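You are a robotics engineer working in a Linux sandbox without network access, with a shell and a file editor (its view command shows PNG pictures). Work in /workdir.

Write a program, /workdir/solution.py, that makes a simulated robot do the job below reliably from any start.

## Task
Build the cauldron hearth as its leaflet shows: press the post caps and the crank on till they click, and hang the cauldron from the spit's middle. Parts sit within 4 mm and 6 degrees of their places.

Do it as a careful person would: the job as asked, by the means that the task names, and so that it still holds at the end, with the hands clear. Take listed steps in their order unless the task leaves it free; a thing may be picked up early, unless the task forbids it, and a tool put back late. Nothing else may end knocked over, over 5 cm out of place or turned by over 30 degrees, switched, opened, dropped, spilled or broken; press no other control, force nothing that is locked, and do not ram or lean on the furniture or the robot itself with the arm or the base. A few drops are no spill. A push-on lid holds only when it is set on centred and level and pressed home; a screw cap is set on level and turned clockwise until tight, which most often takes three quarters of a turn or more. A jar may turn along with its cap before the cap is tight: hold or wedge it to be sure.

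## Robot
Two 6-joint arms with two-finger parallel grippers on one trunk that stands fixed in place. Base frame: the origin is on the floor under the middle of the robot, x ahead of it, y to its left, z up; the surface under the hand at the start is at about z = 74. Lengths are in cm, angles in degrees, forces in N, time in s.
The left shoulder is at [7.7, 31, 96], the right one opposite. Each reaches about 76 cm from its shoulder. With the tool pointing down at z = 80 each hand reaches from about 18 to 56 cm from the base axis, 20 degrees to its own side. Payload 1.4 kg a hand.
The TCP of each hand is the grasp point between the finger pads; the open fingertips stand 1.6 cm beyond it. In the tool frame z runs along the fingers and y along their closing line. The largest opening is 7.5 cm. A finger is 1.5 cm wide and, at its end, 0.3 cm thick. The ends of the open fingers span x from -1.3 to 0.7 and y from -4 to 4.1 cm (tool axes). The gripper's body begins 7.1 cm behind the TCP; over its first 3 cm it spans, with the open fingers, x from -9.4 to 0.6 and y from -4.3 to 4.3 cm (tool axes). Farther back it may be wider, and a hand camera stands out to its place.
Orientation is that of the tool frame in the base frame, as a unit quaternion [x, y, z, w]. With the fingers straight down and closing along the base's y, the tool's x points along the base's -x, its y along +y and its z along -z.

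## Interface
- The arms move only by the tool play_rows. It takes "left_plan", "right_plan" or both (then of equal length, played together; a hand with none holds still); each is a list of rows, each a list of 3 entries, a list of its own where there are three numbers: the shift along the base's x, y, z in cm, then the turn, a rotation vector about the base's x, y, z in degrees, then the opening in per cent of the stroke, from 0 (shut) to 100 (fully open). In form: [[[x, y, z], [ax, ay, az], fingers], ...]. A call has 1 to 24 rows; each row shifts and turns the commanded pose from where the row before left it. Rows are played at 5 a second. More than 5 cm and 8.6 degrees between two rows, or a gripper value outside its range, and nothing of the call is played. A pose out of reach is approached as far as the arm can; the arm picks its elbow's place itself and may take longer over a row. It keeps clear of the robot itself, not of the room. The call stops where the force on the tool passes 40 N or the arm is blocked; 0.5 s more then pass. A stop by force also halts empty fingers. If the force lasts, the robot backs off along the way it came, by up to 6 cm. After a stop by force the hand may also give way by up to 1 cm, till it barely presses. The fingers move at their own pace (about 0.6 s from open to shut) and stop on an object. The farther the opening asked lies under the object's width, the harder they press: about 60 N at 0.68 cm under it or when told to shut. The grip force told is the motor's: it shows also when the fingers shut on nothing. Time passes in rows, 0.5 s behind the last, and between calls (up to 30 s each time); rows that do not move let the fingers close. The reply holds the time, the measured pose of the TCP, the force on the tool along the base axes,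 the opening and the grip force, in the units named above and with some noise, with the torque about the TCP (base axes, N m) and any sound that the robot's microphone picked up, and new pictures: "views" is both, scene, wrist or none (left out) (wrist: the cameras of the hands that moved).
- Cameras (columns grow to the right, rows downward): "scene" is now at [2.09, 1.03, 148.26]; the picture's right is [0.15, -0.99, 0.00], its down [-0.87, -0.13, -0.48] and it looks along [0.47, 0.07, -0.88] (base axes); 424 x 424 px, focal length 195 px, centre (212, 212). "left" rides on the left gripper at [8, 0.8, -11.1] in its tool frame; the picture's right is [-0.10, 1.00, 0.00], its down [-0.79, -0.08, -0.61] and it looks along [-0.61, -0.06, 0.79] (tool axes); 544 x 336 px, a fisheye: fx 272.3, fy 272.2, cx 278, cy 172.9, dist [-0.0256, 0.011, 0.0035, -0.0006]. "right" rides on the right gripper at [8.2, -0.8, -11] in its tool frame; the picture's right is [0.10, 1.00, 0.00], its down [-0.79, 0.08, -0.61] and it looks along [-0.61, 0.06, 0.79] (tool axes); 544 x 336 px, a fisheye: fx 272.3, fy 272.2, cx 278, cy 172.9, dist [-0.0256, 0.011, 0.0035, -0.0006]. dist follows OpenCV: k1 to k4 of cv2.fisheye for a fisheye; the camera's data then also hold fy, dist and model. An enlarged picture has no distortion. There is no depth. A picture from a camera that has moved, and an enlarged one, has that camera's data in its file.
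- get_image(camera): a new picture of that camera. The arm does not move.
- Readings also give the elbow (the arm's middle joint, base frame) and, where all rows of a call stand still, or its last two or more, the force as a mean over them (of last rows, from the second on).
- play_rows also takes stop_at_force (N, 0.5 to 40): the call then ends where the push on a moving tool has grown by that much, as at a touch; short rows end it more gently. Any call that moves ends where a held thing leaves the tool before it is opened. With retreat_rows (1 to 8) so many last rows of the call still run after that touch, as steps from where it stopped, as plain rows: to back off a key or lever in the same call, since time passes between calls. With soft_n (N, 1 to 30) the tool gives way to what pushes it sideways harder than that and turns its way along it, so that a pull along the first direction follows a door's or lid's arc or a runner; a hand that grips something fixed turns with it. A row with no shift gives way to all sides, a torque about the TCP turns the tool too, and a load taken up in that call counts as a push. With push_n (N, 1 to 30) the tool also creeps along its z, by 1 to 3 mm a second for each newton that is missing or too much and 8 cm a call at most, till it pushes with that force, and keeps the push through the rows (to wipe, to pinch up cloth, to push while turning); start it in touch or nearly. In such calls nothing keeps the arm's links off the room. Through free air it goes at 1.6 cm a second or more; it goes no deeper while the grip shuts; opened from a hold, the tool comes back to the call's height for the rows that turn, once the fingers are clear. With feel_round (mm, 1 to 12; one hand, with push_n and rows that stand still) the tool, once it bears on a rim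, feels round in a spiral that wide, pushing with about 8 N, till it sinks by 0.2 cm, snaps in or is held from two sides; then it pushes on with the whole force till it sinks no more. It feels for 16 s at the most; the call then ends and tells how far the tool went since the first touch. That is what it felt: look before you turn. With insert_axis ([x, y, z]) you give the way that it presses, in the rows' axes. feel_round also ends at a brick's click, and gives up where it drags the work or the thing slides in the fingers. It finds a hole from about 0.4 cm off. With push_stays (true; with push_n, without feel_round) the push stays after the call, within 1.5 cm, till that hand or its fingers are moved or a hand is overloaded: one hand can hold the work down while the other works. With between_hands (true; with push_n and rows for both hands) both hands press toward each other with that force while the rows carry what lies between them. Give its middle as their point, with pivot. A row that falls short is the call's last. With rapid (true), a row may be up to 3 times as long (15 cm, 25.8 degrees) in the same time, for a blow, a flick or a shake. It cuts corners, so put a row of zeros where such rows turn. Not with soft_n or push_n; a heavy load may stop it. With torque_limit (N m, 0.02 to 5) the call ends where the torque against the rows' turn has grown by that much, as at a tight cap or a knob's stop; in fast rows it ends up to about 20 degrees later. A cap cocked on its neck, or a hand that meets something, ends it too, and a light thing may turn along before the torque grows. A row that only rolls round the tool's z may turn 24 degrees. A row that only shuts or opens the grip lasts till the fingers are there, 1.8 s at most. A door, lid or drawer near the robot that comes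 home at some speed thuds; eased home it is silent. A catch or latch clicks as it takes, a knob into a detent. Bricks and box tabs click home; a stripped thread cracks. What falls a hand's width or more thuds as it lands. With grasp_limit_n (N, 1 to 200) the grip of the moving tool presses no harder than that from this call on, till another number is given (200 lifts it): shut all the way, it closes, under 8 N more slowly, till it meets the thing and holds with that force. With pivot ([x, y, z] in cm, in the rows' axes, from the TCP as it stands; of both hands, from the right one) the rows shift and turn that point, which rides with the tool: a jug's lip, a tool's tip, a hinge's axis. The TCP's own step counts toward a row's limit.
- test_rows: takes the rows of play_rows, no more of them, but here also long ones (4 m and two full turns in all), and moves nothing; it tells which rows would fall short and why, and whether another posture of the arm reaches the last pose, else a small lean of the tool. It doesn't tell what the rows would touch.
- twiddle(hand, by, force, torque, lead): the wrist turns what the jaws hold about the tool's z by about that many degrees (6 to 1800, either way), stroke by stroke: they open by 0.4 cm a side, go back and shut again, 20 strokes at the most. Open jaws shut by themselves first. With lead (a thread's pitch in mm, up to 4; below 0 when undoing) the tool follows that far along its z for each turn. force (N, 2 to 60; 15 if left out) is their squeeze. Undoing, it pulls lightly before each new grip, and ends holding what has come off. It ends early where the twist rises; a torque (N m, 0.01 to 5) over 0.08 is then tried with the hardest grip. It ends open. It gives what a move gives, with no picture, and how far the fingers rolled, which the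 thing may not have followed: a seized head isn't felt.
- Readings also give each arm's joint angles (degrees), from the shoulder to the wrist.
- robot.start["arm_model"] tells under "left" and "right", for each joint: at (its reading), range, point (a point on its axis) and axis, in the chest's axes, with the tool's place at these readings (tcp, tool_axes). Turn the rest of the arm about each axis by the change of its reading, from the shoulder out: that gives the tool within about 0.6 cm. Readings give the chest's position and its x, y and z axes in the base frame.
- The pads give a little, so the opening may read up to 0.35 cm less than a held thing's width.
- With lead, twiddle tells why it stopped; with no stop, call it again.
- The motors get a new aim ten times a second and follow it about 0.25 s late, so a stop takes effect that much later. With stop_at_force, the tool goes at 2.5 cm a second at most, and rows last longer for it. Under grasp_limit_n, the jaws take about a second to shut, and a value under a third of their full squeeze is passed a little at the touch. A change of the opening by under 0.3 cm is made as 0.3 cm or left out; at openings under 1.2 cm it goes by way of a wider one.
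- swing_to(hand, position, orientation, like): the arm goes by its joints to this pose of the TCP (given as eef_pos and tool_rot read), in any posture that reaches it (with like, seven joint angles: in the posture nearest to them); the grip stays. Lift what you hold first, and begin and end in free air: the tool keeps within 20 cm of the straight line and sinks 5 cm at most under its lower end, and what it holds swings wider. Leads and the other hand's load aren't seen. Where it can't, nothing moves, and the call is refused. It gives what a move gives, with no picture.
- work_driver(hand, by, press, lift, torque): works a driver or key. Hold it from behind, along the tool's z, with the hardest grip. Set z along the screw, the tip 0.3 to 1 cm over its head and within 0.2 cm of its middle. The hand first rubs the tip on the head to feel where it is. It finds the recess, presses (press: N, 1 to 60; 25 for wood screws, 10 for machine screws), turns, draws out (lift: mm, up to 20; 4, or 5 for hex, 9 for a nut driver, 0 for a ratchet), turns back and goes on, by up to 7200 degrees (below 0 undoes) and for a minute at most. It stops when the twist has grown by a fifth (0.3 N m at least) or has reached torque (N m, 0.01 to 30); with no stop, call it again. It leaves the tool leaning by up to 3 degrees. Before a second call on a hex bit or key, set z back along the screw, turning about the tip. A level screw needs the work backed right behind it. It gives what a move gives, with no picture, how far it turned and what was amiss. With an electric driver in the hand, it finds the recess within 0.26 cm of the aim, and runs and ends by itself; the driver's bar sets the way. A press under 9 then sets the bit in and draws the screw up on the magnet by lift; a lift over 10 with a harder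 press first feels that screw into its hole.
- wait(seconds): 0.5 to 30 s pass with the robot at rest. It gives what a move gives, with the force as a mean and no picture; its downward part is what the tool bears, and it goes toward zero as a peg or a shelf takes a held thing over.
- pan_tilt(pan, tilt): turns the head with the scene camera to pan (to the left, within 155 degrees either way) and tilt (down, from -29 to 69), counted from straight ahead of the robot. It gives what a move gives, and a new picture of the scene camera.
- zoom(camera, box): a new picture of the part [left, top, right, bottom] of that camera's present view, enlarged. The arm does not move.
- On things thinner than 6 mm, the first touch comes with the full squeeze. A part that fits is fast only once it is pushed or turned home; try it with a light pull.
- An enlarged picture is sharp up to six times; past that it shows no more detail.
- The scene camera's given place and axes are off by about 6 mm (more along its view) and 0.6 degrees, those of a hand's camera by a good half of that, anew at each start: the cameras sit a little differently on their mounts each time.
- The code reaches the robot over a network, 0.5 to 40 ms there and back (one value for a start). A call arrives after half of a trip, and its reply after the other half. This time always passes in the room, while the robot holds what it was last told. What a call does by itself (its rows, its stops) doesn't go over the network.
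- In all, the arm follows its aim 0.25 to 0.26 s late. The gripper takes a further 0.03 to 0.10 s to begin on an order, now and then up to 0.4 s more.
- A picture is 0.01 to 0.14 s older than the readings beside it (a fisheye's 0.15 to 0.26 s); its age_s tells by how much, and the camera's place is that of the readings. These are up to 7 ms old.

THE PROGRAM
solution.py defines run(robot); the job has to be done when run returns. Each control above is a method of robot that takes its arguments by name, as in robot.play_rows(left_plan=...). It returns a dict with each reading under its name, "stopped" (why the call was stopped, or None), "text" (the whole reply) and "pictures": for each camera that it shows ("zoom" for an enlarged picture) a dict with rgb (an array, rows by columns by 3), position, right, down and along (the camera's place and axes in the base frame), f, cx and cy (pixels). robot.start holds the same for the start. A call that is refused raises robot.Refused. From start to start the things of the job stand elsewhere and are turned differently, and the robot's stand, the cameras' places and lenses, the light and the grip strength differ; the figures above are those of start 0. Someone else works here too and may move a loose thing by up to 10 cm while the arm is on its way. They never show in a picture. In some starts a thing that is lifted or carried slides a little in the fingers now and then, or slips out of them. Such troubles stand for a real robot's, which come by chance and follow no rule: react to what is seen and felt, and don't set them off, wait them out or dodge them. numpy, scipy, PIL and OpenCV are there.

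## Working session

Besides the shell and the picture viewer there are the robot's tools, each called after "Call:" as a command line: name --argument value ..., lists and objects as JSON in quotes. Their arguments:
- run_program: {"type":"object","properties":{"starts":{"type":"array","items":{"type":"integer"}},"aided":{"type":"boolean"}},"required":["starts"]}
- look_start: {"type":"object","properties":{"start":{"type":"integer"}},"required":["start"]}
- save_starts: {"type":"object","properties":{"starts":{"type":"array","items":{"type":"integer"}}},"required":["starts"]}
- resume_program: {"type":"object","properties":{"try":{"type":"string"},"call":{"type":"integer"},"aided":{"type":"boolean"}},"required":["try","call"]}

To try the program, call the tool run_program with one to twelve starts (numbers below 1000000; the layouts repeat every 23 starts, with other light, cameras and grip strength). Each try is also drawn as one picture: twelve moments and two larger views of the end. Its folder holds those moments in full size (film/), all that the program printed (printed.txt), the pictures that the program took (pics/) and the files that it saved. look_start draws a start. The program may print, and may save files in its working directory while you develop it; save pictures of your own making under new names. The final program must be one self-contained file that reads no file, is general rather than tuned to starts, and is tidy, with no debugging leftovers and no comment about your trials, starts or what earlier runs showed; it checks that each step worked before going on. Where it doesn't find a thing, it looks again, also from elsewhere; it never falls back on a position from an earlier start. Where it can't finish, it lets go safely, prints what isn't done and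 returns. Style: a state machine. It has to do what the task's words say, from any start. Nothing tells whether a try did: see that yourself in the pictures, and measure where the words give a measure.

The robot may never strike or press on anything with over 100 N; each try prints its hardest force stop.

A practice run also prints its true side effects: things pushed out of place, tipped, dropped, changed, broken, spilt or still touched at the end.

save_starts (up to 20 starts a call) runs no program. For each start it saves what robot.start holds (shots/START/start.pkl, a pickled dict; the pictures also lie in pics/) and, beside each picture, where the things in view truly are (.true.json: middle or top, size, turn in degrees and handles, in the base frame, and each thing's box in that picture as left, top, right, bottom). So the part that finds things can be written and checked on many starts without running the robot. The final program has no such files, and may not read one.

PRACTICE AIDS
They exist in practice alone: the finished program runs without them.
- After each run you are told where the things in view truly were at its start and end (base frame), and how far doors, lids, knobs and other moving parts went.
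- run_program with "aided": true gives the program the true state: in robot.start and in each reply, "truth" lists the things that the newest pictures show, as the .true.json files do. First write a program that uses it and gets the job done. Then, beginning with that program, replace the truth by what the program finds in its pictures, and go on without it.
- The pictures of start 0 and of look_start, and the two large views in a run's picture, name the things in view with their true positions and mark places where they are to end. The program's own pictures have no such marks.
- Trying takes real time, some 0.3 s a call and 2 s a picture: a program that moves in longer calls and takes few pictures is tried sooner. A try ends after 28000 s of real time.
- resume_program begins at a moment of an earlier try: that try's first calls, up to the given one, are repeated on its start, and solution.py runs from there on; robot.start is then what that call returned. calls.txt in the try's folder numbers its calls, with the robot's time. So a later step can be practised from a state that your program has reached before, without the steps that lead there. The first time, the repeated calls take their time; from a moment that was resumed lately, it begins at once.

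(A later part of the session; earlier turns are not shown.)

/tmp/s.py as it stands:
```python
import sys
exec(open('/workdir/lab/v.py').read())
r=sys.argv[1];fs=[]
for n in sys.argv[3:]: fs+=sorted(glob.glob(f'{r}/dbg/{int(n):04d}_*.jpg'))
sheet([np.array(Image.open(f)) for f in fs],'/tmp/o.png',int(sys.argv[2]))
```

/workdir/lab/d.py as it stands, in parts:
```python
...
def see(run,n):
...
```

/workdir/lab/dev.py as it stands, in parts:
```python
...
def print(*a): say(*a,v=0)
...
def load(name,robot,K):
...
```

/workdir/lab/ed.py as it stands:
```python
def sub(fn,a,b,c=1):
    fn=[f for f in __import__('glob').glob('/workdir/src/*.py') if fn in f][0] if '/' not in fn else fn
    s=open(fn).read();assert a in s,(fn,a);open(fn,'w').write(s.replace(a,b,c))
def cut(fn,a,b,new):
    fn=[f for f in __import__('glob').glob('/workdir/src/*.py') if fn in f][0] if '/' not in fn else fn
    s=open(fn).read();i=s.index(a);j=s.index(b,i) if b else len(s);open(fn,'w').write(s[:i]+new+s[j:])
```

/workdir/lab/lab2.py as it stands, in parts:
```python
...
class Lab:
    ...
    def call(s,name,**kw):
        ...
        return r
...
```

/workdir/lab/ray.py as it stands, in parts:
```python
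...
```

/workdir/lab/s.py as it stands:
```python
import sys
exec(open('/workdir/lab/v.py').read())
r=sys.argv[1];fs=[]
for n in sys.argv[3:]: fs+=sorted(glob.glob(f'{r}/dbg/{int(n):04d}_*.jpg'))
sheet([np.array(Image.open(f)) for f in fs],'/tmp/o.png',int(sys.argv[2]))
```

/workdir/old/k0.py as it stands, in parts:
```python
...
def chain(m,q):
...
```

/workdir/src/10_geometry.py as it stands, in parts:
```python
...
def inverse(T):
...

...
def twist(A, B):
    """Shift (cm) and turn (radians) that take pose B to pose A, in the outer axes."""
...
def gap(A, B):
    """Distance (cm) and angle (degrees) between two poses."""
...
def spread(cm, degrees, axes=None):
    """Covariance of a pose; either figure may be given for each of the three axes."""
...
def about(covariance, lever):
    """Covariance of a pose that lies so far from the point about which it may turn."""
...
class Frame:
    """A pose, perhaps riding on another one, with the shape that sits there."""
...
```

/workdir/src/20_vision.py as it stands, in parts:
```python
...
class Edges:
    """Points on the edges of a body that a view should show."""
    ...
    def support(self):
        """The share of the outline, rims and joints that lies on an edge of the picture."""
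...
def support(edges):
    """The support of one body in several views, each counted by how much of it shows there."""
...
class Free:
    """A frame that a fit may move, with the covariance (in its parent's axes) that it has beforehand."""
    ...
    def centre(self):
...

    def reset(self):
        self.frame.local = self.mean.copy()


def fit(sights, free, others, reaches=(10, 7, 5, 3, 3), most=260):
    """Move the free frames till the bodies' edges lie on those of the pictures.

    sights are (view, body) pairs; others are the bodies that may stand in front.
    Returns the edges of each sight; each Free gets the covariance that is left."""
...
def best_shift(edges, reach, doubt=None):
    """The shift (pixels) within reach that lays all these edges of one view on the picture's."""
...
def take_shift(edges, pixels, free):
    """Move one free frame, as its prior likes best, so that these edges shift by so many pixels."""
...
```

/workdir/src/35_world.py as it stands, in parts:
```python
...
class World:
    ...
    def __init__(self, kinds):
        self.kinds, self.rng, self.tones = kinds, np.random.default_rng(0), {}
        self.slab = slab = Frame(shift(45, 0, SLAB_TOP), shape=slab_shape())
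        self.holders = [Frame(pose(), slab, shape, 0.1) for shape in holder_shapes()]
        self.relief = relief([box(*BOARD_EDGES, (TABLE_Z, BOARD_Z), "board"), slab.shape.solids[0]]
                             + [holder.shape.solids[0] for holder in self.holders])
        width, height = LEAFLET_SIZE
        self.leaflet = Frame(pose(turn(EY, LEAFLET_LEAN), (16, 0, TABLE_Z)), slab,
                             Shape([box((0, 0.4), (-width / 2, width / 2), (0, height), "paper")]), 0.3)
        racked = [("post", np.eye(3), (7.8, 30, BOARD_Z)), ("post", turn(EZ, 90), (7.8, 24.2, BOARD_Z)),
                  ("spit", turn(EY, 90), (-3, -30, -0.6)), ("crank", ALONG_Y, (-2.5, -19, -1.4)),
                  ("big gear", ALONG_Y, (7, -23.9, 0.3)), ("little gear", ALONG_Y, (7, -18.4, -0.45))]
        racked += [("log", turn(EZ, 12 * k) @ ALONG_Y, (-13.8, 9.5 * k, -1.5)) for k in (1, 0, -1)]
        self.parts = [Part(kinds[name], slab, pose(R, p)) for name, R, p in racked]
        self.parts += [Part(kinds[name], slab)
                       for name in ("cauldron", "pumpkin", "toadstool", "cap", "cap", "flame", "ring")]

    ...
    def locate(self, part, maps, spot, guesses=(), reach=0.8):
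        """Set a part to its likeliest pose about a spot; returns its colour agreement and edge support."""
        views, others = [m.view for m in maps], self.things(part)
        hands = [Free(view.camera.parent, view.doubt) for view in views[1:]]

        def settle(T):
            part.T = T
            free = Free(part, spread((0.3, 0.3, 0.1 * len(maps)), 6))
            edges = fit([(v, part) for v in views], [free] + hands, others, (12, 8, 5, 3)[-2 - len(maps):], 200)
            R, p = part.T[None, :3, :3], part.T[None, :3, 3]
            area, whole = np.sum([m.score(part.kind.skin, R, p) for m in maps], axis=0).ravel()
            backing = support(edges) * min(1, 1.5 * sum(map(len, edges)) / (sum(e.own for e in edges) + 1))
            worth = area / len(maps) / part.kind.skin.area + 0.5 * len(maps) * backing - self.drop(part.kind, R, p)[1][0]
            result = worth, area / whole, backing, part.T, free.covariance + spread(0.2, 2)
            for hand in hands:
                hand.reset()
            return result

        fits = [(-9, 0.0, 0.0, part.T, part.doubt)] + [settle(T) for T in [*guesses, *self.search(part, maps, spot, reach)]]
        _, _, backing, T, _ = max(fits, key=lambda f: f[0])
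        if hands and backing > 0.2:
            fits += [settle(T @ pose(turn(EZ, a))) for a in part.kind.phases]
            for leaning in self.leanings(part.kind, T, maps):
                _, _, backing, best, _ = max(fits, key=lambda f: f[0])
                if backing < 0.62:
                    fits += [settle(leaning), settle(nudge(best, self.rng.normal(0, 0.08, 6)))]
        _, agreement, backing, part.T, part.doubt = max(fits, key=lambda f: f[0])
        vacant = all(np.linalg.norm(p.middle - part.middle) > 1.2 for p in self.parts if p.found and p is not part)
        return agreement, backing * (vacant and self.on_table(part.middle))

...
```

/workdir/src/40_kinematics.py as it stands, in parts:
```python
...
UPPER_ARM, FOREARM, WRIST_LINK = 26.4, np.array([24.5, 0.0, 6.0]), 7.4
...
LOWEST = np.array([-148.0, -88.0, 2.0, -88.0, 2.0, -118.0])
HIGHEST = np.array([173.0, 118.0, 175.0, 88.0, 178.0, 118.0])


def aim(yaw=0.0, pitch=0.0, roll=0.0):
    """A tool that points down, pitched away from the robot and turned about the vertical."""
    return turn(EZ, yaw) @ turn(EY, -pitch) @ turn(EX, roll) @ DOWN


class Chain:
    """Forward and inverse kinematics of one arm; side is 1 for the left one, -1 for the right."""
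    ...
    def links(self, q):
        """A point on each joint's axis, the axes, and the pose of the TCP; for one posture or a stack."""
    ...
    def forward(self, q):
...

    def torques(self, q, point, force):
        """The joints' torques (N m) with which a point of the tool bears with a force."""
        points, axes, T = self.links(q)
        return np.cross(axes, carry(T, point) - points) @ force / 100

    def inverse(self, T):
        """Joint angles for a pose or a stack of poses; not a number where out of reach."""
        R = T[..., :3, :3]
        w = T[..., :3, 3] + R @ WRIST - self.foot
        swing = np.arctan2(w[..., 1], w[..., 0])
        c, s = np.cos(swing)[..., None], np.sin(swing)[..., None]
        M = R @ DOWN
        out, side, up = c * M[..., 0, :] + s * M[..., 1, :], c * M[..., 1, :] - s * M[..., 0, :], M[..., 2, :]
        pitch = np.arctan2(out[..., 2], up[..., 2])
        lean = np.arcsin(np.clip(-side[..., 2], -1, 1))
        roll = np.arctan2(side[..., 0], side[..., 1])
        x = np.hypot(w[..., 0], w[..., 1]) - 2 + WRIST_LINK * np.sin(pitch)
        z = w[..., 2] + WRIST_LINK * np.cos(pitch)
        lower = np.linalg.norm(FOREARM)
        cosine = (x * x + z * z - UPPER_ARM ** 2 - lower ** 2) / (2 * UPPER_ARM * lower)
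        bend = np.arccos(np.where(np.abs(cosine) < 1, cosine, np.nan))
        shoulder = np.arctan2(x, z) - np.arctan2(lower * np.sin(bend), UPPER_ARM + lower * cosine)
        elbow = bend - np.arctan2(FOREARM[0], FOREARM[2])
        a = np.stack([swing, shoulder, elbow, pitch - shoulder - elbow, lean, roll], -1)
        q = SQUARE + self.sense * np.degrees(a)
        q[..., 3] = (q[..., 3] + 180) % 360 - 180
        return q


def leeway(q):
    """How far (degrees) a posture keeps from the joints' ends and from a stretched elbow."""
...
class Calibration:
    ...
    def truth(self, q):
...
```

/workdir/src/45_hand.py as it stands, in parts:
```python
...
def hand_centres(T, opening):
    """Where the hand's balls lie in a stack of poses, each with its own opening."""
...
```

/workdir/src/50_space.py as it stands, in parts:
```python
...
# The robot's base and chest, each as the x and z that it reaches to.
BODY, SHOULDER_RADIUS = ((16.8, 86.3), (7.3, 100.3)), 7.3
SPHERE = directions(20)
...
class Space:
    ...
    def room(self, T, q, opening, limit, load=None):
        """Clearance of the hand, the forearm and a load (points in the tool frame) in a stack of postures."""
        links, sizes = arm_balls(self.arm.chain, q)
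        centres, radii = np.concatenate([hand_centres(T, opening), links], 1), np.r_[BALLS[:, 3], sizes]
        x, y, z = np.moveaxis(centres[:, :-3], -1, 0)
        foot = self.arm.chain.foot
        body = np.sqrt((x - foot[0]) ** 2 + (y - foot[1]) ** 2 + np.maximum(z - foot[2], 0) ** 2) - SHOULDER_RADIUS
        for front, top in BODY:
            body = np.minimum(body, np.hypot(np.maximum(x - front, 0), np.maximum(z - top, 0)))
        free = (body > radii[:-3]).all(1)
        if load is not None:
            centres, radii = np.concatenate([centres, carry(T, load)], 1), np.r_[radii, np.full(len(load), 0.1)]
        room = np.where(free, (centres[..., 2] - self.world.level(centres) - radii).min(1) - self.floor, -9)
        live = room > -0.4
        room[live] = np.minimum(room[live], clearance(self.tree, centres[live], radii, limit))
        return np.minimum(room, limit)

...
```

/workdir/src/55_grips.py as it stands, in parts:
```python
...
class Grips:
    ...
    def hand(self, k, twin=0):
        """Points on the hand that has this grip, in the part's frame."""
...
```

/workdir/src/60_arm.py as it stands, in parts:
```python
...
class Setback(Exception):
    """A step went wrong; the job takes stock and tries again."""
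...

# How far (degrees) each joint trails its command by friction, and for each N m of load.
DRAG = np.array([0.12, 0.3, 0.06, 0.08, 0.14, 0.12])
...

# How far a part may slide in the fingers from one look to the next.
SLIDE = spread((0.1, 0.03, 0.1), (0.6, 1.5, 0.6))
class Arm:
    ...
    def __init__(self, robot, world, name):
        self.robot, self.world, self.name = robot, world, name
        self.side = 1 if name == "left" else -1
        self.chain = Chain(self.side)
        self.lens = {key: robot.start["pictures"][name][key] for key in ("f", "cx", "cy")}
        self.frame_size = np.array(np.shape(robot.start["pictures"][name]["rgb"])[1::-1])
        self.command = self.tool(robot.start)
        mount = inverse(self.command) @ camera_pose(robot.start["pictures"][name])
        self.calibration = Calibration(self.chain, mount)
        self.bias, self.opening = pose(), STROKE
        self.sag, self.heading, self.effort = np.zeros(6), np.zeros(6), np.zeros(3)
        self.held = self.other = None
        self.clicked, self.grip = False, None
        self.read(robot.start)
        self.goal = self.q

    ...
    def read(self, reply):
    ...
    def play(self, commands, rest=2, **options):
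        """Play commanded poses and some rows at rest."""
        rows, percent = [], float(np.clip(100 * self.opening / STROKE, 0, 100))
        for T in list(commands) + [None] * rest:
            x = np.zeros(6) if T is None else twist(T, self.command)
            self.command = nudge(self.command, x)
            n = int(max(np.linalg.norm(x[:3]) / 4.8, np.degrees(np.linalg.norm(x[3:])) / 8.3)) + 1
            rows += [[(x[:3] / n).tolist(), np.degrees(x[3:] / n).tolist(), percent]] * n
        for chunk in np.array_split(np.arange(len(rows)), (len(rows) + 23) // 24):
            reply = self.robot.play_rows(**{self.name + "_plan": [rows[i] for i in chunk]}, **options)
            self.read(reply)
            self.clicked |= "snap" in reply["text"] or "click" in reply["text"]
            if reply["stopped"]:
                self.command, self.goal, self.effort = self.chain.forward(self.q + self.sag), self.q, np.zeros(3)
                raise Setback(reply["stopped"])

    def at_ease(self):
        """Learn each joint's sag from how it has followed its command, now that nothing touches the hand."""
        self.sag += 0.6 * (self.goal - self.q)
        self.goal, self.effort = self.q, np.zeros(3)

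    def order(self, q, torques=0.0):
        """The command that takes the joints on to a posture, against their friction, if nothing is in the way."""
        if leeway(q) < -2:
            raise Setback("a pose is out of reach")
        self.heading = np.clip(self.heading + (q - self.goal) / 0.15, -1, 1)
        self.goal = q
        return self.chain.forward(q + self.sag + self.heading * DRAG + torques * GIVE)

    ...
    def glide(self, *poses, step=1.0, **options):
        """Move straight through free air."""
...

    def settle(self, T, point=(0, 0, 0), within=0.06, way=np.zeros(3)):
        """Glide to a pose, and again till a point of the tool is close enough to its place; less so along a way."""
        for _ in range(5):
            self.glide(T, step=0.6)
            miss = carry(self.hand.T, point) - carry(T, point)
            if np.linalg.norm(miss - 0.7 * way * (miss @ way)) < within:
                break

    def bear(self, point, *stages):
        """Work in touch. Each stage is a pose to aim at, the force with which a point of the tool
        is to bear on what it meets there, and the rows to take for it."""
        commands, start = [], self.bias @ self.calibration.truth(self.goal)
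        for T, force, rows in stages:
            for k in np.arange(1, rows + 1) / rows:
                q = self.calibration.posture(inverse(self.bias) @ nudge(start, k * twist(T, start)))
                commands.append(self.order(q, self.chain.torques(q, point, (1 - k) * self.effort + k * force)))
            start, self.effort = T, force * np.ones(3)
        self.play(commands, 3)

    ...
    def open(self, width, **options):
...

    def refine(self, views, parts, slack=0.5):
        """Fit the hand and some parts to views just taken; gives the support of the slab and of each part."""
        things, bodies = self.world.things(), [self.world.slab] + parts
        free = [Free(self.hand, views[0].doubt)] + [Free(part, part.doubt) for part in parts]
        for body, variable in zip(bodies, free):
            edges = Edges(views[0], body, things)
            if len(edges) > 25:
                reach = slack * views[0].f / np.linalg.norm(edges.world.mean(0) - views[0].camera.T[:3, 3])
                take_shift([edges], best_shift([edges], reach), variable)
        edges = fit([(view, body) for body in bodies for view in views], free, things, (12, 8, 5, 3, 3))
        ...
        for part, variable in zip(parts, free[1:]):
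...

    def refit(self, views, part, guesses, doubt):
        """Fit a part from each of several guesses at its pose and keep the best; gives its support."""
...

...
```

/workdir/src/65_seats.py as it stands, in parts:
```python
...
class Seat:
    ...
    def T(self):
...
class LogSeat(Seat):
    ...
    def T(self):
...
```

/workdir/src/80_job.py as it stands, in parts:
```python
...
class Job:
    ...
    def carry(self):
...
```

```bash
cd /workdir; grep -h "placed" runs/028_start{28,23,32}/full.txt | cut -c1-90; awk '$1>=205 && $1<=230' runs/028_start23/full.txt | grep -v "^[0-9]* - " | cut -c1-130
```

```text
192 placed flame miss [0.09 0.23 0.14] true off [0. -0. -0.1] 209s
221 placed ring miss [-0.02 0.14 0.24] true off [0. -0.1 0.] 240s
250 placed log miss [0.08 0.14 0.56] true off [0.1 -0.1 -0.] 265s
292 placed log miss [0.09 0.14 0.1] true off [0. -0.1 -0.] 307s
360 placed log miss [-0. 0.09 0.5] true off [0.2 -0.1 -0.1] 398s
393 placed toadstool miss [0.02 0.13 0.36] true off [-0. 0. -0.] 435s
443 placed pumpkin miss [-0.09 0.17 1.06] true off [-0. 0. -0.1] 483s
480 placed post miss [0.06 0.08 0.19] true off [0. -0. -0.] 528s
518 placed post miss [-0.1 0.03 0.22] true off [-0. -0. -0.] 567s
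551 placed spit miss [-0.1 0.09 0.07] true off [-0. -0. 0.] 601s
595 placed cap miss [-0.01 0.02 0.76] true off [0. -0. -0.] 641s
639 placed cap miss [0.06 0.08 0.55] true off [-0. -0. 0.] 677s
672 placed big gear miss [-0.06 0.1 1.02] true off [-0.1 0.1 -0.1] 718s
735 placed little gear miss [-1.07 0.23 1.99] true off [-0. 0.1 -0.1] 786s
831 placed crank miss [-0.06 0.16 1.55] true off [-0.1 0.1 0.] 902s
868 placed cauldron miss [0.09 0.15 1.6] true off [-0. -0.2 0.1] 953s
125 placed flame miss [0.08 0.19 0.39] true off [0. 0. -0.1] 153s
159 placed ring miss [-0.01 0.07 0.12] true off [-0.1 -0.1 0.] 198s
195 placed log miss [0.09 0.08 0.15] true off [-0. -0.1 -0.] 228s
266 placed log miss [0.05 0.21 0.98] true off [0.1 -0.3 -0.] 303s
297 placed log miss [-0.01 0.04 1.64] true off [-0.6 -0.3 -1.2] 332s
351 placed toadstool miss [0. 0.1 0.58] true off [0. -0. -0.] 391s
388 placed pumpkin miss [-0.11 0.15 0.51] true off [0. -0. -0.1] 429s
425 placed post miss [0.02 0.09 0.46] true off [-0. 0. -0.] 469s
461 placed post miss [0.02 0.06 0.12] true off [0. 0. -0.] 506s
499 placed spit miss [-0.03 0.15 0.28] true off [-0. 0.1 -0.] 544s
580 placed cap miss [0.07 0.02 1.18] true off [-0.1 -0. -0.] 616s
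628 placed cap miss [0.02 0.05 0.36] true off [0. 0. -0.] 657s
663 placed big gear miss [0. 0.01 0.44] true off [0.1 0.1 -0.2] 696s
721 placed little gear miss [-0.06 0.11 0.65] true off [0. 0. -0.2] 765s
810 placed crank miss [0.05 0.13 0.8] true off [-0.1 -0. -0.] 876s
846 placed cauldron miss [0.03 0.18 1.57] true off [-0. -0.1 0.1] 928s
148 placed flame miss [0.13 0.27 0.18] true off [0. -0. -0.1] 178s
182 placed ring miss [0.02 0.07 0.2] true off [-0.1 -0. 0.] 215s
214 placed log miss [0.1 0.35 1.65] true off [-0.2 0.1 0.] 244s
248 placed log miss [0.16 0.1 0.79] true off [0. -0. 0.] 272s
276 placed log miss [0. 0.18 0.78] true off [0.1 -0.2 -0.1] 303s
307 placed toadstool miss [0.02 0.05 0.1] true off [-0. 0. 0.] 336s
338 placed pumpkin miss [-0.09 0.19 0.54] true off [-0. 0. -0.1] 371s
373 placed post miss [0. 0.07 0.82] true off [0. -0. 0.] 413s
407 placed post miss [0.11 0.03 0.29] true off [-0. -0. 0.] 451s
440 placed spit miss [-0.01 0.1 0.36] true off [0. -0.2 -0.] 485s
482 placed cap miss [-0.03 0.02 0.75] true off [0. 0. -0.] 529s
524 placed cap miss [0.08 0.04 0.3] true off [-0.1 -0.1 -0.] 567s
557 placed big gear miss [0.03 0.07 0.18] true off [-0. 0. -0.1] 611s
607 placed little gear miss [-0.27 0.05 1.51] true off [-0.1 0.2 -0.1] 669s
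206 see log [0.96 0.97] h 0.07 p 0.05 0.3 e [-0.04 0.19 -0.01] tilt 90.0/90 ray -0.1%
209 see log [0.84 0.97 0.88] h 0.09 p 0.07 0.4 e [0.1 0.13 -0.08] tilt 90.7/90 ray 0.8%
210 at [-0.01 0.05 3.26] [0. -0. 0.] F [-0.8 0.2 0.2] w 5.29
211 see log [0.86 0.98 0.98] h 0.10 p 0.04 0.4 e [0.09 0.08 -0.15] tilt 90.1/90 ray 1.1%
212 at [0.01 -0.04 2.59] [-0.2 0. -0.1] F [0.4 0.2 0.2] w 5.29
213 see log [0.88 0.89 1. ] h 0.08 p 0.18 3.8 e [0.23 0.07 -0.25] tilt 90.4/90 ray 2.2%
214 at [-0.07 -0.11 2.29] [-0.3 0. -0.2] F [0.6 0. 0.3] w 5.29
215 at [-0.05 0.03 2.1] [0.3 -0. -0.] F [-0.8 0.4 0.1] w 5.29
216 at [-0.02 0.04 2.21] [0.2 -0. 0.1] F [0.2 0.2 -0.2] w 5.29
217 at [0.15 -0.11 1.4] [-0.2 0. 0.1] F [0.2 -0. 0.7] w 5.29
218 at [0.18 -0.13 0.98] [-0.3 0. -0.] F [1.5 -0.3 0.] w 5.29
219 at [0.16 -0.16 0.53] [0. -0. -0.1] F [1.5 -0.5 0.3] w 5.29
220 at [0.16 -0.1 0.16] [0. -0. -0.1] F [0.8 0.2 0.1] w 5.29
221 see log [0.9 0.76 0.95] h 0.07 p 0.06 0.2 e [0.15 0.03 -0.26] tilt 90.1/91 ray 2.0%
222 at [0.12 -0.12 0.1] [-0.2 0. -0.] F [-0.4 0.6 -0.1] w 5.29
223 at [0.15 -0.2 0.15] [-0.3 0. -0.1] F [0.3 0.6 -0.7] w 5.29
226 see log [0.87 0.45 0.82] h 0.03 p 0.15 0.2 e [1.23 0.26 0.12] tilt 89.9/90 ray 3.4%
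226 miss [0.12 1.32 1.38]
226 setback: the log doesn't sit right
226 plan log left w 5.40 pad [-0.1 0.3 -0.] z [0.1 0. -1.] off 3.00
229 see log [0.83 0.36] h 0.15 p 0.17 0.8 e [1.26 0.26 0.16] tilt 90.9/90 ray 3.2%
229 setback: the log isn't where it was
```

```bash
cd /workdir; python3 lab/s.py runs/028_start23 4 213 221 226 229 250 673 669 862 && echo ok; awk '$1>=660 && $1<=684' runs/028_start23/full.txt | cut -c1-150
```

```text
ok
660 at [0.19 0.08 0.04] [-0.5 0. -0.1] F [0.7 0.8 -0.3] w 5.01
662 - release 2s
663 see big gear [0.85 0.85 0.98] h 0.07 p 0.07 0.2 e [-0.08 -0.11 0.17] tilt 90.0/90 ray -1.2%
663 miss [0. 0.01 0.44]
663 placed big gear miss [0. 0.01 0.44] true off [0.1 0.1 -0.2] 696s
663 - choose 0s
663 plan little gear right w 3.44 pad [-0.3 0. 0.6] z [0. 0.6 -0.8] off 3.00
667 see little gear [0. 0.89] h 0.03 p 0.02 0.4 e [-0.11 -0.13 0.01] tilt 90.5/90 ray -0.3%
669 see little gear [0. 0.92] h 0.21 p 0.11 0.4 e [-0.05 -0.05 0.06] tilt 90.5/90 ray -0.4%
673 setback: the fingers missed the little gear
676 - recover 3s
680 inspect little gear True [0.24 0.7] [53.8 -16.6 76.6] e [-0.11 -0.03 -0.02] tilt 90.8/90 ray -0.1%
680 - choose 7s
680 plan little gear right w 3.44 pad [0.3 0. 0.6] z [0. 0.6 -0.8] off 3.00
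683 see little gear [0.91 0.87] h 0.09 p 0.10 0.4 e [-0.11 -0.07 0.03] tilt 89.4/90 ray -0.4%
683 setback: a pose is out of reach
```

View /tmp/o.png

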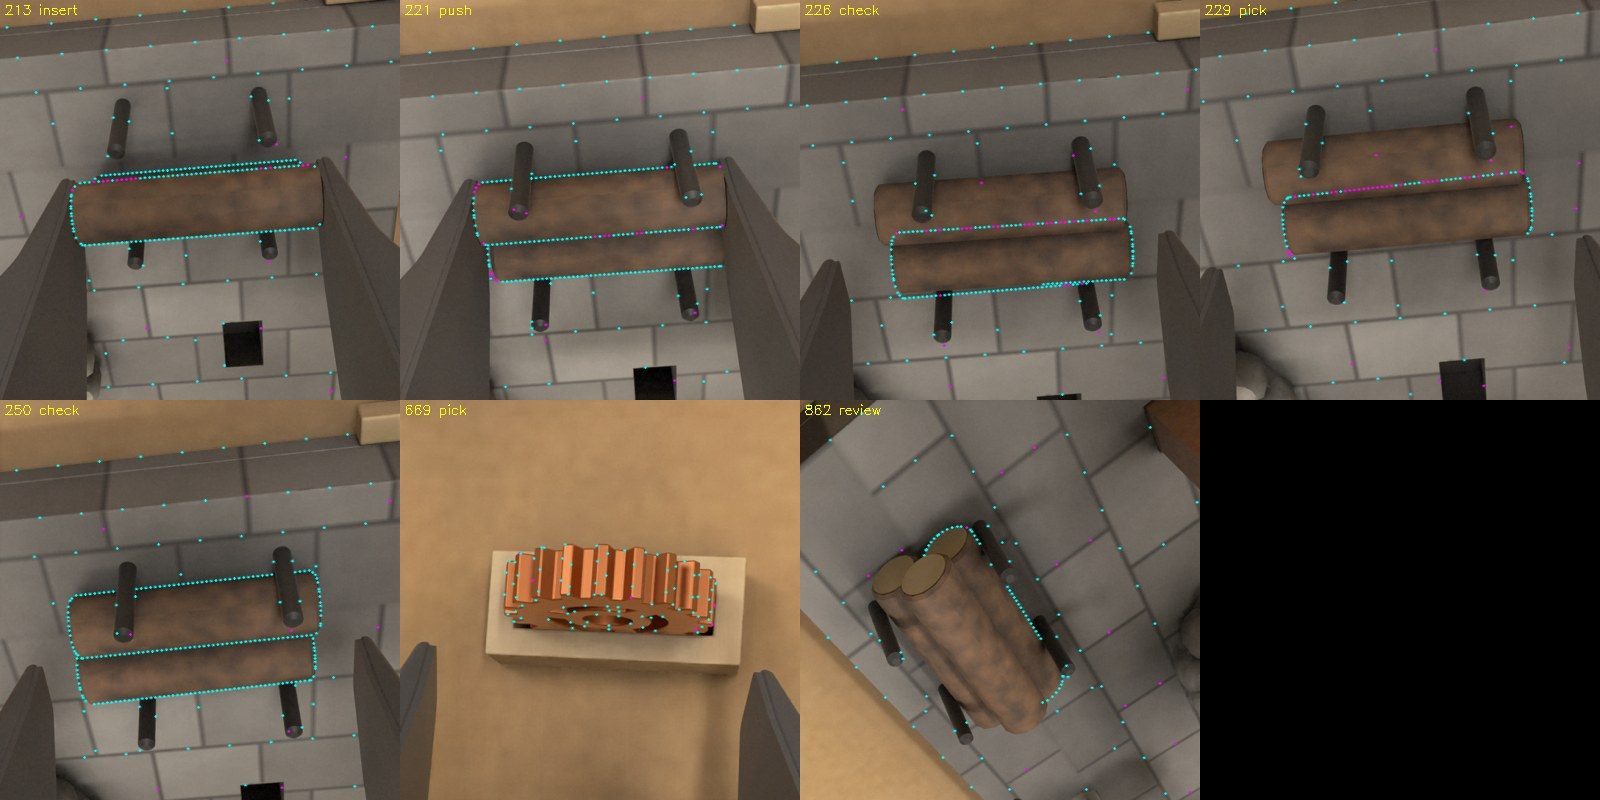

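```bash
cd /workdir; python3 - <<'E'
import pickle,numpy as np
np.set_printoptions(precision=1,suppress=True,linewidth=190)
for s,lo,hi in((23,668,676),(32,567,573)):
  L=pickle.load(open(f'/workdir/runs/028_start{s}/log.pkl','rb'))
  for n,a,st,q,c,F,tq,w in L:
    if lo<=n<=hi: print(n,a,st,q.round(),F,w)
E
```

```text
668 right pick [-2. 79. 37. 76. 54. 88.] [ 1.9 -0.6 -0.8] 5.01
670 right pick [-2. 79. 36. 76. 53. 88.] [-2.7  0.2  0.6] 5.01
671 right pick [-1. 79. 39. 73. 52. 89.] [ 2.6 -3.   2.3] 4.98
672 right pick [-1. 80. 37. 73. 53. 89.] [-2.1 -1.5  1.1] 0.0
673 right pick [-1. 80. 37. 73. 53. 89.] [-1.7 -1.6  0.6] 0.0
674 right recover [-1. 80. 37. 73. 53. 90.] [-2.3 -0.6  1.2] 0.0
675 right recover [-1. 80. 37. 73. 53. 90.] [ 0.6 -1.6  1.5] 4.09
676 right recover [-3. 84. 27. 76. 54. 87.] [-2.7  0.7 -0.4] 4.09
567 right pick [ 4. 77. 41. 70. 51. 94.] [ 1.2 -0.3 -0.1] 4.83
568 right pick [ 4. 77. 40. 70. 51. 94.] [-2.8  0.1  0.5] 4.83
569 right pick [ 4. 77. 43. 67. 51. 95.] [ 2.2 -1.6  1.9] 4.81
570 right pick [ 4. 77. 43. 66. 51. 95.] [ 0.2 -2.2  0.8] 0.0
571 right pick [ 4. 77. 43. 66. 51. 95.] [-0.2 -2.3  0.2] 0.0
572 right recover [ 4. 77. 43. 66. 51. 96.] [ 2.3 -0.8  0.7] 0.0
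573 right recover [ 4. 77. 42. 67. 51. 96.] [ 0.6 -0.4  0.3] 4.16
```

```bash
cd /workdir; cat > /tmp/t.py <<'E'
exec(open('/workdir/lab/d.py').read())
for s,n0 in((23,669),(32,567)):
    run='028_start%d'%s
    arm,V,parts,t,off=see(run,n0);arm.refine(V,parts);p=parts[0]
    L=pickle.load(open(f'/workdir/runs/{run}/log.pkl','rb'))
    calls=open(f'/workdir/runs/{run}/calls.txt').read().split('\n')
    print('sag',arm.sag)
    for n,a,st,q,c,F,tq,w in L:
        if n0-3<=n<=n0+4 and a==arm.name:
            H=arm.bias@arm.calibration.truth(q);print(n,'gear in tool',carry(inverse(H),p.middle),'q',q.round(1),'cmd',(arm.chain.inverse(c)-q).round(1),w)
E
python3 /tmp/t.py; sed -n 668,675p runs/028_start23/calls.txt | cut -c1-200
```

```text
0 sag [0.15 -0.12 0.36 -0.66 -0.01 0.39]
0 666 gear in tool [0.31 -0.09 4.56] q [-3.1 64.9 61.7 54. 51.9 85.6] cmd [-0. -0.4 1.7 -1.6 0.1 0.7] 5.01
0 668 gear in tool [0.75 0.2 3.46] q [-2.2 78.5 36.9 76. 53.6 87.5] cmd [0.3 -0.3 0.1 -0.6 -0.2 0.5] 5.01
0 670 gear in tool [0.28 -0.02 3.12] q [-1.6 79.1 35.9 75.8 53.1 88.2] cmd [0.3 1.1 -1.3 0.5 -0.2 0.3] 5.01
0 671 gear in tool [0.49 0.09 2.05] q [-1.3 78.9 39.1 73.1 52. 89.2] cmd [1.1 1.1 -1.1 -0.5 0.6 0.4] 4.98
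0 672 gear in tool [0.74 -0.31 1.9] q [-1.2 80. 37. 73.4 52.9 89.3] cmd [1. 0. 0.9 -0.8 -0.3 0.3] 0.00
0 673 gear in tool [0.74 -0.31 1.9] q [-1.2 80. 37. 73.4 52.9 89.3] cmd [1. 0. 0.9 -0.8 -0.3 0.3] 0.00
668 1094.5 s play_rows
669 1094.5 s zoom
670 1096.2 s play_rows
671 1098.1 s play_rows
672 1100.8 s play_rows
673 1101.9 s play_rows
674 1103.2 s play_rows
675 1104.8 s play_rowsTraceback (most recent call last):
  File "/tmp/t.py", line 4, in <module>
    arm,V,parts,t,off=see(run,n0);arm.refine(V,parts);p=parts[0]
                      ~~~^^^^^^^^
  File "<string>", line 31, in see
  File "<string>", line 4, in load
FileNotFoundError: [Errno 2] No such file or directory: '/workdir/runs/028_start32/see/0567.pkl'
```

```bash
cd /workdir; awk '$1>=607 && $1<=720' runs/028_start32/full.txt | grep -v "^[0-9]* - \|other" | cut -c1-140 | awk 'NR<=62'
```

```text
607 see little gear [0.98 0.5 0.75] h 0.10 p 0.08 0.6 e [0.09 0.06 0.06] tilt 89.7/90 ray 0.3%
607 miss [-0.27 0.05 1.51]
607 placed little gear miss [-0.27 0.05 1.51] true off [-0.1 0.2 -0.1] 669s
607 plan crank right w 1.60 pad [2.8 -0.3 -2.9] z [-0. 0.3 -0.9] off 3.00
610 see crank [0.99 0.85] h 0.14 p 0.06 0.4 e [0.07 -0.04 -0.03] tilt 90.2/90 ray -0.1%
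612 see crank [0.99 0.87] h 0.15 p 0.08 0.2 e [0.03 0.01 -0.06] tilt 90.3/90 ray 0.2%
618 see crank [0.99 0.87] h 0.09 p 0.04 0.6 e [0.08 0.01 -0.08] tilt 90.7/90 ray 0.3%
622 see spit [0.93 0.92] h 0.16 p 0.17 0.1 e [0.03 -0.17 -0.01] tilt 90.0/90 ray 0.6%
624 see spit [0.91 0.87] h 0.06 p 0.04 0.1 e [0.04 -0.13 -0.01] tilt 89.9/90 ray 0.5%
630 see crank [0.93 0.85 0.97] h 0.06 p 0.01 0.1 e [0.13 0.13 -0.01] tilt 89.9/91 ray 0.9%
631 at [-0.15 -2.57 -0.18] [-0.3 0.2 0.5] F [-0.9 -0.7 -0.5] w 1.45
633 see crank [0.94 0.86 0.71] h 0.06 p 0.00 0.1 e [0.15 0.06 0.02] tilt 90.1/90 ray 0.5%
634 at [0.03 -1.93 0.11] [0.4 0. -0.1] F [-1.3 -1.3 -0.4] w 1.45
635 at [-0.02 -1.82 0.03] [0. -0. -0.1] F [-0.6 -0.9 -0.2] w 1.45
637 see crank [0.95 0.86 0. ] h 0.02 p 0.01 0.1 e [0.17 0.09 -0. ] tilt 89.8/91 ray 0.8%
638 at [0.02 -1.46 0.1] [0.1 0.1 0.1] F [-0.8 -0.8 -0.2] w 1.45
639 at [0.05 -1.51 0.1] [0.1 -0. -0.] F [-0.4 -0.2 -0.3] w 1.45
640 at [0.12 -1.53 0.12] [-0.1 -0.5 -0.1] F [0.6 0.5 0.2] w 1.45
641 at [-0.02 -1.55 -0.09] [-0.1 -0.3 -0.2] F [0.1 0.1 0.] w 1.45
642 at [0.01 -1.61 -0.09] [-0.1 -0.1 -0.2] F [-0.6 -0.3 -0.3] w 1.45
643 at [-0.08 -0.3 -0.03] [0.1 0.3 0.2] F [-0.9 -1.3 -0.3] w 1.45
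644 at [-0.1 -0.23 -0.07] [0. 0.2 0.1] F [-0.2 -0.5 -0.2] w 1.45
645 see crank [0.96 0.86 0. ] h 0.07 p 0.02 0.2 e [0.18 0.07 -0.01] tilt 90.2/90 ray 0.7%
646 at [-0.12 0.15 0.05] [0.3 0.2 0.3] F [-0.2 -2.5 -1.2] w 1.45
647 at [-0.09 0.38 0.04] [0. 0.1 0.3] F [0.2 -3. -0.5] w 1.45
649 at [-0.09 0.47 0.01] [-0.2 0.2 0.2] F [-0.6 -7. -0.7] w 1.45
651 at [-0.08 0.54 0.06] [-0.1 0. 0.3] F [-0.4 -8.1 0.2] w 1.45
653 at [-0.09 0.58 0.08] [-0.2 0.2 0.2] F [-1.4 -11.2 -0.7] w 1.45
655 at [-0.09 0.67 0.11] [-0. 0. 0.2] F [-0.3 -12.4 -0.2] w 1.45
656 > heard: snap
657 at [-0.07 0.74 0.14] [-0.1 -0. -0.] F [-0.3 -14.5 -0.5] w 1.45
659 at [-0.06 0.83 0.19] [0.1 0. -0.1] F [-0.7 -16.2 -0.5] w 1.45
661 > stops so far: 1 | stopped in row 5 (right hand): the arm was blocked; the commanded pose is now the measured one
661 at [-0.1 -0.04 -0.13] [-2.1 0.1 -1.5] F [-0.2 -18. -0.2] w 1.45
661 setback: stopped in row 5 (right hand): the arm was blocked; the commanded pose is now the measured one
662 > stops so far: 1
663 > stops so far: 1
664 > stops so far: 1
665 > stops so far: 1
666 > stops so far: 1
667 > stops so far: 1
668 see crank [0.9 0.81] h 0.28 p 0.21 2.9 e [0.18 0.11 -0.02] tilt 89.8/91 ray 1.0%
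669 > stops so far: 1
670 > stops so far: 1
671 > stops so far: 1
672 > stops so far: 1
673 see spit [0.86 0.53] h 0.24 p 0.21 2.0 e [0.55 1.29 -0.15] tilt 90.0/92 ray -3.8%
674 > stops so far: 1
675 see spit [0.86 0.5] h 0.08 p 0.18 0.5 e [0.57 1.17 -0.26] tilt 90.0/92 ray -3.3%
676 > stops so far: 1
677 > stops so far: 1
678 > stops so far: 1
679 > heard: pop | stops so far: 1
680 > stops so far: 1
680 setback: the fingers missed the spit
681 > heard: snap | stops so far: 1
682 > stops so far: 1
682 at [-0.54 -1.67 0.02] [3. 0.8 2.] F [-0.4 2.6 -1.3] w 1.45
683 > stops so far: 1
684 > stops so far: 1
685 > stops so far: 1
686 > stops so far: 1
```

```bash
cd /workdir; cat > /tmp/t.py <<'E'
exec(open('/workdir/lab/d.py').read())
ch={'left':Chain(1),'right':Chain(-1)}
for s in (32,28,23):
  L=pickle.load(open(f'/workdir/runs/028_start{s}/log.pkl','rb'))
  txt=open(f'/workdir/runs/028_start{s}/full.txt').read().split('\n');sn=[int(l.split()[0]) for l in txt if 'heard: snap' in l][:3];print(s,sn)
  for n,a,st,q,c,F,tq,w in L:
    if st=='press' and (n in sn or (s==32 and 655<=n<=661)): print(n,a,np.array(gap(c,ch[a].forward(q))).round(1),(ch[a].inverse(c)-q).round(1),F.round(1))
E
python3 /tmp/t.py; grep -h "blocked" runs/*/printed.txt runs/*/full.txt | cut -c1-200 | head
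```

```text
0 32 [472, 515, 656]
0 472 left [6.2 11.7] [-0.1 5.7 1.8 4.2 -0.3 -0.3] [-0.6 -0.2 14.5]
0 515 left [7.9 13.7] [-0. 6.2 1.5 5.1 5.1 -0.2] [-0.5 0.1 13.8]
0 655 right [7.8 15.7] [ 3.9 0.3 -1.7 -6.8 -10.2 1.9] [-0.3 -12.4 -0.2]
0 656 left [3.7 4.4] [4.4 0.7 -0.9 0.7 -2. 0.6] [1.3 13.1 0.4]
0 657 right [9.2 18.5] [ 4.4 0.3 -1.9 -8. -12.1 2.1] [-0.3 -14.5 -0.5]
0 658 left [4.3 5.2] [5.1 0.7 -0.5 0.2 -2.9 0.9] [-0.6 14.5 -0.1]
0 659 right [10.5 21.1] [ 5.1 0.3 -2.1 -9.1 -13.8 2.2] [-0.7 -16.2 -0.5]
0 660 left [4.9 5.8] [5.8 0.4 -0. -0.1 -3.3 1.2] [-0.6 16.4 0.6]
0 661 right [12.7 26.4] [ 5.8 0.3 -2.5 -11.6 -17.7 2.9] [-0.2 -18. -0.2]
0 28 [585, 630, 794]
0 585 left [6.1 11.4] [0.1 5.2 2.5 3.7 -0.3 0.] [0.5 -0.6 15.8]
0 630 left [8.2 15.] [-0. 4.8 2.1 7.7 -4.2 0.3] [0.2 -1.2 13.]
0 794 right [7.5 14.] [ 4.2 -0.3 -0.9 -5.2 -12.1 2.4] [ 0.5 -13.4 0.2]
0 23 [571, 618, 773]
0 571 left [7.2 13.1] [0.1 6.2 1.1 4.1 6.7 -0.4] [-0.8 0.5 14.8]
0 618 left [10.4 18.5] [-0.2 6.5 3.2 8.2 -3.5 -0.5] [-1.2 0.5 15.4]
0 773 right [8.9 18.] [ 4.5 0.6 -2.2 -6.8 -12.3 2.2] [-0.5 -13.8 -0.7]
setback: stopped in row 4 (left hand): the arm was blocked; the commanded pose is now the measured one
661 setback: stopped in row 5 (right hand): the arm was blocked; the commanded pose is now the measured one
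516 > stops so far: 1 | stopped in row 4 (left hand): the arm was blocked; the commanded pose is now the measured one
661 > stops so far: 1 | stopped in row 5 (right hand): the arm was blocked; the commanded pose is now the measured one
661 setback: stopped in row 5 (right hand): the arm was blocked; the commanded pose is now the measured one
```

```bash
cd /workdir; grep -l "row 4 (left hand): the arm was blocked" runs/*/*.txt; cat > /tmp/t.py <<'E'
exec(open('/workdir/lab/d.py').read())
ch={'left':Chain(1),'right':Chain(-1)}
import subprocess
r=subprocess.getoutput('grep -l "row 4 (left hand): the arm was blocked" /workdir/runs/*/full.txt').split()[0][:-9]
L=pickle.load(open(r+'/log.pkl','rb'))
for n,a,st,q,c,F,tq,w in L[-400:]:
    if st=='press' and np.linalg.norm(F)>13: print(a,np.array(gap(c,ch[a].forward(q))).round(1),(ch[a].inverse(c)-q).round(1),F.round(1))
E
python3 /tmp/t.py | tail -12; grep -B8 -A2 "row 4 (left hand): the arm was blocked" runs/02[0-7]*/full.txt | cut -c1-170 | head -14
```

```text
runs/024_start3/full.txt
runs/024_start3/printed.txt
runs/024_start3/full.txt-509 at [-0.1 0.01 -0.2] [0.1 0.1 -0.1] F [-0.9 0.6 11.3] w 1.89
runs/024_start3/full.txt-510 > heard: snap
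runs/024_start3/full.txt-510 at [-0.15 0.01 -0.36] [0.4 0.2 -0.2] F [-0.4 0.2 14.1] w 1.89
runs/024_start3/full.txt-511 at [-0.21 0.05 -0.47] [0.3 0.4 -0.1] F [-0.5 0.3 18.] w 1.89
runs/024_start3/full.txt-512 at [-0.34 0.06 -0.58] [0.5 0.6 -0.3] F [-0.4 -0.3 21.1] w 1.89
runs/024_start3/full.txt-513 at [-0.45 0.1 -0.77] [0.7 1. -0.3] F [-1. 0.4 23.6] w 1.89
runs/024_start3/full.txt-514 at [-0.53 0.18 -1.3] [0.9 1.2 -0.2] F [0.1 0.2 26.3] w 1.89
runs/024_start3/full.txt-515 at [-0.32 0.13 -1.51] [0.8 0.7 -0.4] F [-0.5 0.4 29.6] w 1.89
runs/024_start3/full.txt:516 > stops so far: 1 | stopped in row 4 (left hand): the arm was blocked; the commanded pose is now the measured one
runs/024_start3/full.txt-516 at [0.47 0.06 -0.27] [-0.1 -2. -0.1] F [-0.6 -0. 34.9] w 1.89
runs/024_start3/full.txt-516 - recover 0s
```

```bash
cd /workdir
cat > /tmp/e.py <<'E'
exec(open('/workdir/lab/ed.py').read())
# kinematics
sub('40_','''        bend = np.arccos(np.where(np.abs(cosine) < 1, cosine, np.nan))
        shoulder = np.arctan2(x, z) - np.arctan2(lower * np.sin(bend), UPPER_ARM + lower * cosine)''',
'''        bend = np.arccos(np.where(np.abs(cosine) < 1.08, np.clip(cosine, -1, 0.99), np.nan))
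        shoulder = np.arctan2(x, z) - np.arctan2(lower * np.sin(bend), UPPER_ARM + lower * np.cos(bend))''')
sub('40_','''not a number where out of reach."""''','''not a number where well out of reach."""''')
cut('40_','    def torques(self','    def inverse(self','''    def torques(self, q, point, force):
        """The joints' torques (N m) with which the hand bears with a force at a point."""
        points, axes, _ = self.links(q)
        return np.cross(axes, point - points) @ force / 100

    def lead(self, q, point, force):
        """How far (cm) the command has to run ahead of the soft joints to bear with a force at a point."""
        pushed = self.forward(q + GIVE * self.torques(q, point, force))
        return np.linalg.norm((pushed - self.forward(q))[..., :3, 3], axis=-1)

''')
sub('40_','''178.0, 118.0])
''','''178.0, 118.0])
# How far (degrees) each joint trails its command by friction, and for each N m of load.
DRAG = np.array([0.12, 0.3, 0.06, 0.08, 0.14, 0.12])
GIVE = np.degrees(1 / np.array([80, 80, 80, 11, 11, 10]))
# The arm counts as blocked when its command leads by more than this.
LONGEST_LEAD = 11.3
''')
cut('60_','# How far (degrees) each joint trails','# How far a part may slide','')
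sub('60_','self.chain.torques(q, point, (1 - k) * self.effort + k * force)))','self.chain.torques(q, carry(T, point), (1 - k) * self.effort + k * force)))')
sub('60_','''            self.clicked |= "snap" in reply["text"] or "click" in reply["text"]
            if reply["stopped"]:
                self.command, self.goal, self.effort = self.chain.forward(self.q + self.sag), self.q, np.zeros(3)
                raise Setback(reply["stopped"])
''','''            self.world.clicked |= "snap" in reply["text"] or "click" in reply["text"]
            if reply["stopped"] or "out of reach" in reply["text"]:
                self.start_afresh()
                raise Setback(reply["stopped"] or f"the {self.name} arm fell short")

    def start_afresh(self):
        """The robot has dropped part of what it was told: go on from where the arm is."""
        self.command, self.goal, self.effort = self.chain.forward(self.q + self.sag), self.q, np.zeros(3)
''')
sub('60_','''        self.sag += 0.6 * (self.goal - self.q)
        self.goal, self.effort = self.q, np.zeros(3)
''','''        self.sag += 0.6 * (self.goal - self.q)
        self.goal, self.effort = self.q, np.zeros(3)
        if np.abs(self.sag).max() > 4:
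            self.sag = np.zeros(6)
            self.start_afresh()
''')
sub('60_','''        self.clicked, self.grip = False, None
''','')
sub('60_','self.held = self.other = None','self.held = self.other = self.grip = None')
sub('60_','if leeway(q) < -2:','if leeway(q) < -3:')
sub('60_','''    def settle(self, T, point=(0, 0, 0), within=0.06, way=np.zeros(3)):''','''    def settle(self, T, point=(0, 0, 0), within=0.06, way=np.zeros(3), **options):''')
sub('60_','self.glide(T, step=0.6)\n','self.glide(T, step=0.6, **options)\n')
cut('60_','    def refine(self','    def refit(self','''    def refine(self, views, parts):
        """Fit the hand and some parts to views just taken; gives the support of the slab and of each part."""
        view, things, bodies = views[0], self.world.things(), [self.world.slab] + parts
        free = [Free(self.hand, view.doubt)] + [Free(part, part.doubt) for part in parts]
        fits = []
        for shifted in (bodies, parts, []):
            farthest = 0
            for body, variable in zip(bodies, free):
                variable.reset()
                edges = Edges(view, body, things)
                if body in shifted and len(edges) > 25:
                    pixels = best_shift([edges], 0.5 * view.f / np.linalg.norm(edges.world.mean(0) - view.camera.T[:3, 3]))
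                    take_shift([edges], pixels, variable)
                    farthest = max(farthest, np.linalg.norm(pixels))
            edges = fit([(v, body) for body in bodies for v in views], free, things, (12, 8, 5, 3, 3))
            backing = [support([e for e in edges if e.body is body]) for body in bodies]
            worth = sum(backing) + backing[1] - 0.002 * sum(variable.surprise() for variable in free)
            fits.append((worth, backing, [(variable.frame.local, variable.covariance) for variable in free]))
            if farthest < 6:
                break
        _, backing, ((self.hand.local, _), *found) = max(fits, key=lambda f: f[0])
        self.bias = self.hand.T @ inverse(self.calibration.truth(self.q))
        for part, (part.local, covariance) in zip(parts, found):
            part.doubt = covariance + (about(SLIDE, part.local[:3, 3]) if part is self.held else spread(0.05, 0.3))
        return backing

''')
sub('20_','''    def reset(self):
        self.frame.local = self.mean.copy()
''','''    def reset(self):
        self.frame.local = self.mean.copy()

    def surprise(self):
        """The square of how many standard deviations it has been moved."""
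        x = twist(self.frame.T, self.centre())
        return x @ self.prior @ x
''')
sub('35_','''        self.slab = slab = Frame(''','''        self.clicked = False
        self.slab = slab = Frame(''')
sub('35_','''        vacant = all(np.linalg.norm(p.middle - part.middle) > 1.2 for p in self.parts if p.found and p is not part)
''','''        rivals = [p for p in self.parts if p.found and p is not part and (p.kind is part.kind or not p.seat)]
        vacant = all(np.linalg.norm(p.middle - part.middle) > 1.2 for p in rivals)
''')
# space
sub('50_','''        x, y, z = np.moveaxis(centres[:, :-3], -1, 0)
        foot = self.arm.chain.foot
        body = np.sqrt((x - foot[0]) ** 2 + (y - foot[1]) ** 2 + np.maximum(z - foot[2], 0) ** 2) - SHOULDER_RADIUS
        for front, top in BODY:
            body = np.minimum(body, np.hypot(np.maximum(x - front, 0), np.maximum(z - top, 0)))
        free = (body > radii[:-3]).all(1)
''','''        as_read = np.concatenate([hand_centres(self.arm.chain.forward(q), opening), links[:, :-3]], 1)
        x, y, z = np.moveaxis(as_read, -1, 0)
        foot = self.arm.chain.foot
        body = np.sqrt((x - foot[0]) ** 2 + (y - foot[1]) ** 2 + np.maximum(z - foot[2], 0) ** 2) - SHOULDER_RADIUS
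        for front, top in BODY:
            body = np.minimum(body, np.hypot(np.maximum(x - front, 0), np.maximum(z - top, 0)))
        free = (body > radii[:-3]).all(1)
''')
sub('50_','((16.8, 86.3), (7.3, 100.3)), 7.3','((17.1, 86.6), (7.6, 100.6)), 7.5')
E
python3 /tmp/e.py; python3 - <<'E'
import pickle,glob,numpy as np
exec(open('/workdir/lab/d.py').read())
S=[]
for f in glob.glob('/workdir/runs/028_start2[38]/ck/*_c*.pkl'):
    job=load(f,None,K)[0];S+=[a.sag for a in job.arms]
S=np.array(S);print(len(S),S.mean(0),S.std(0),np.abs(S).max(0))
E
```

```text
0 172 [0.08 0.03 -0.25 0.17 0.02 0.05] [0.18 0.31 0.5 0.39 0.15 0.21] [0.51 1.56 2.71 3.68 0.6 0.61]
```

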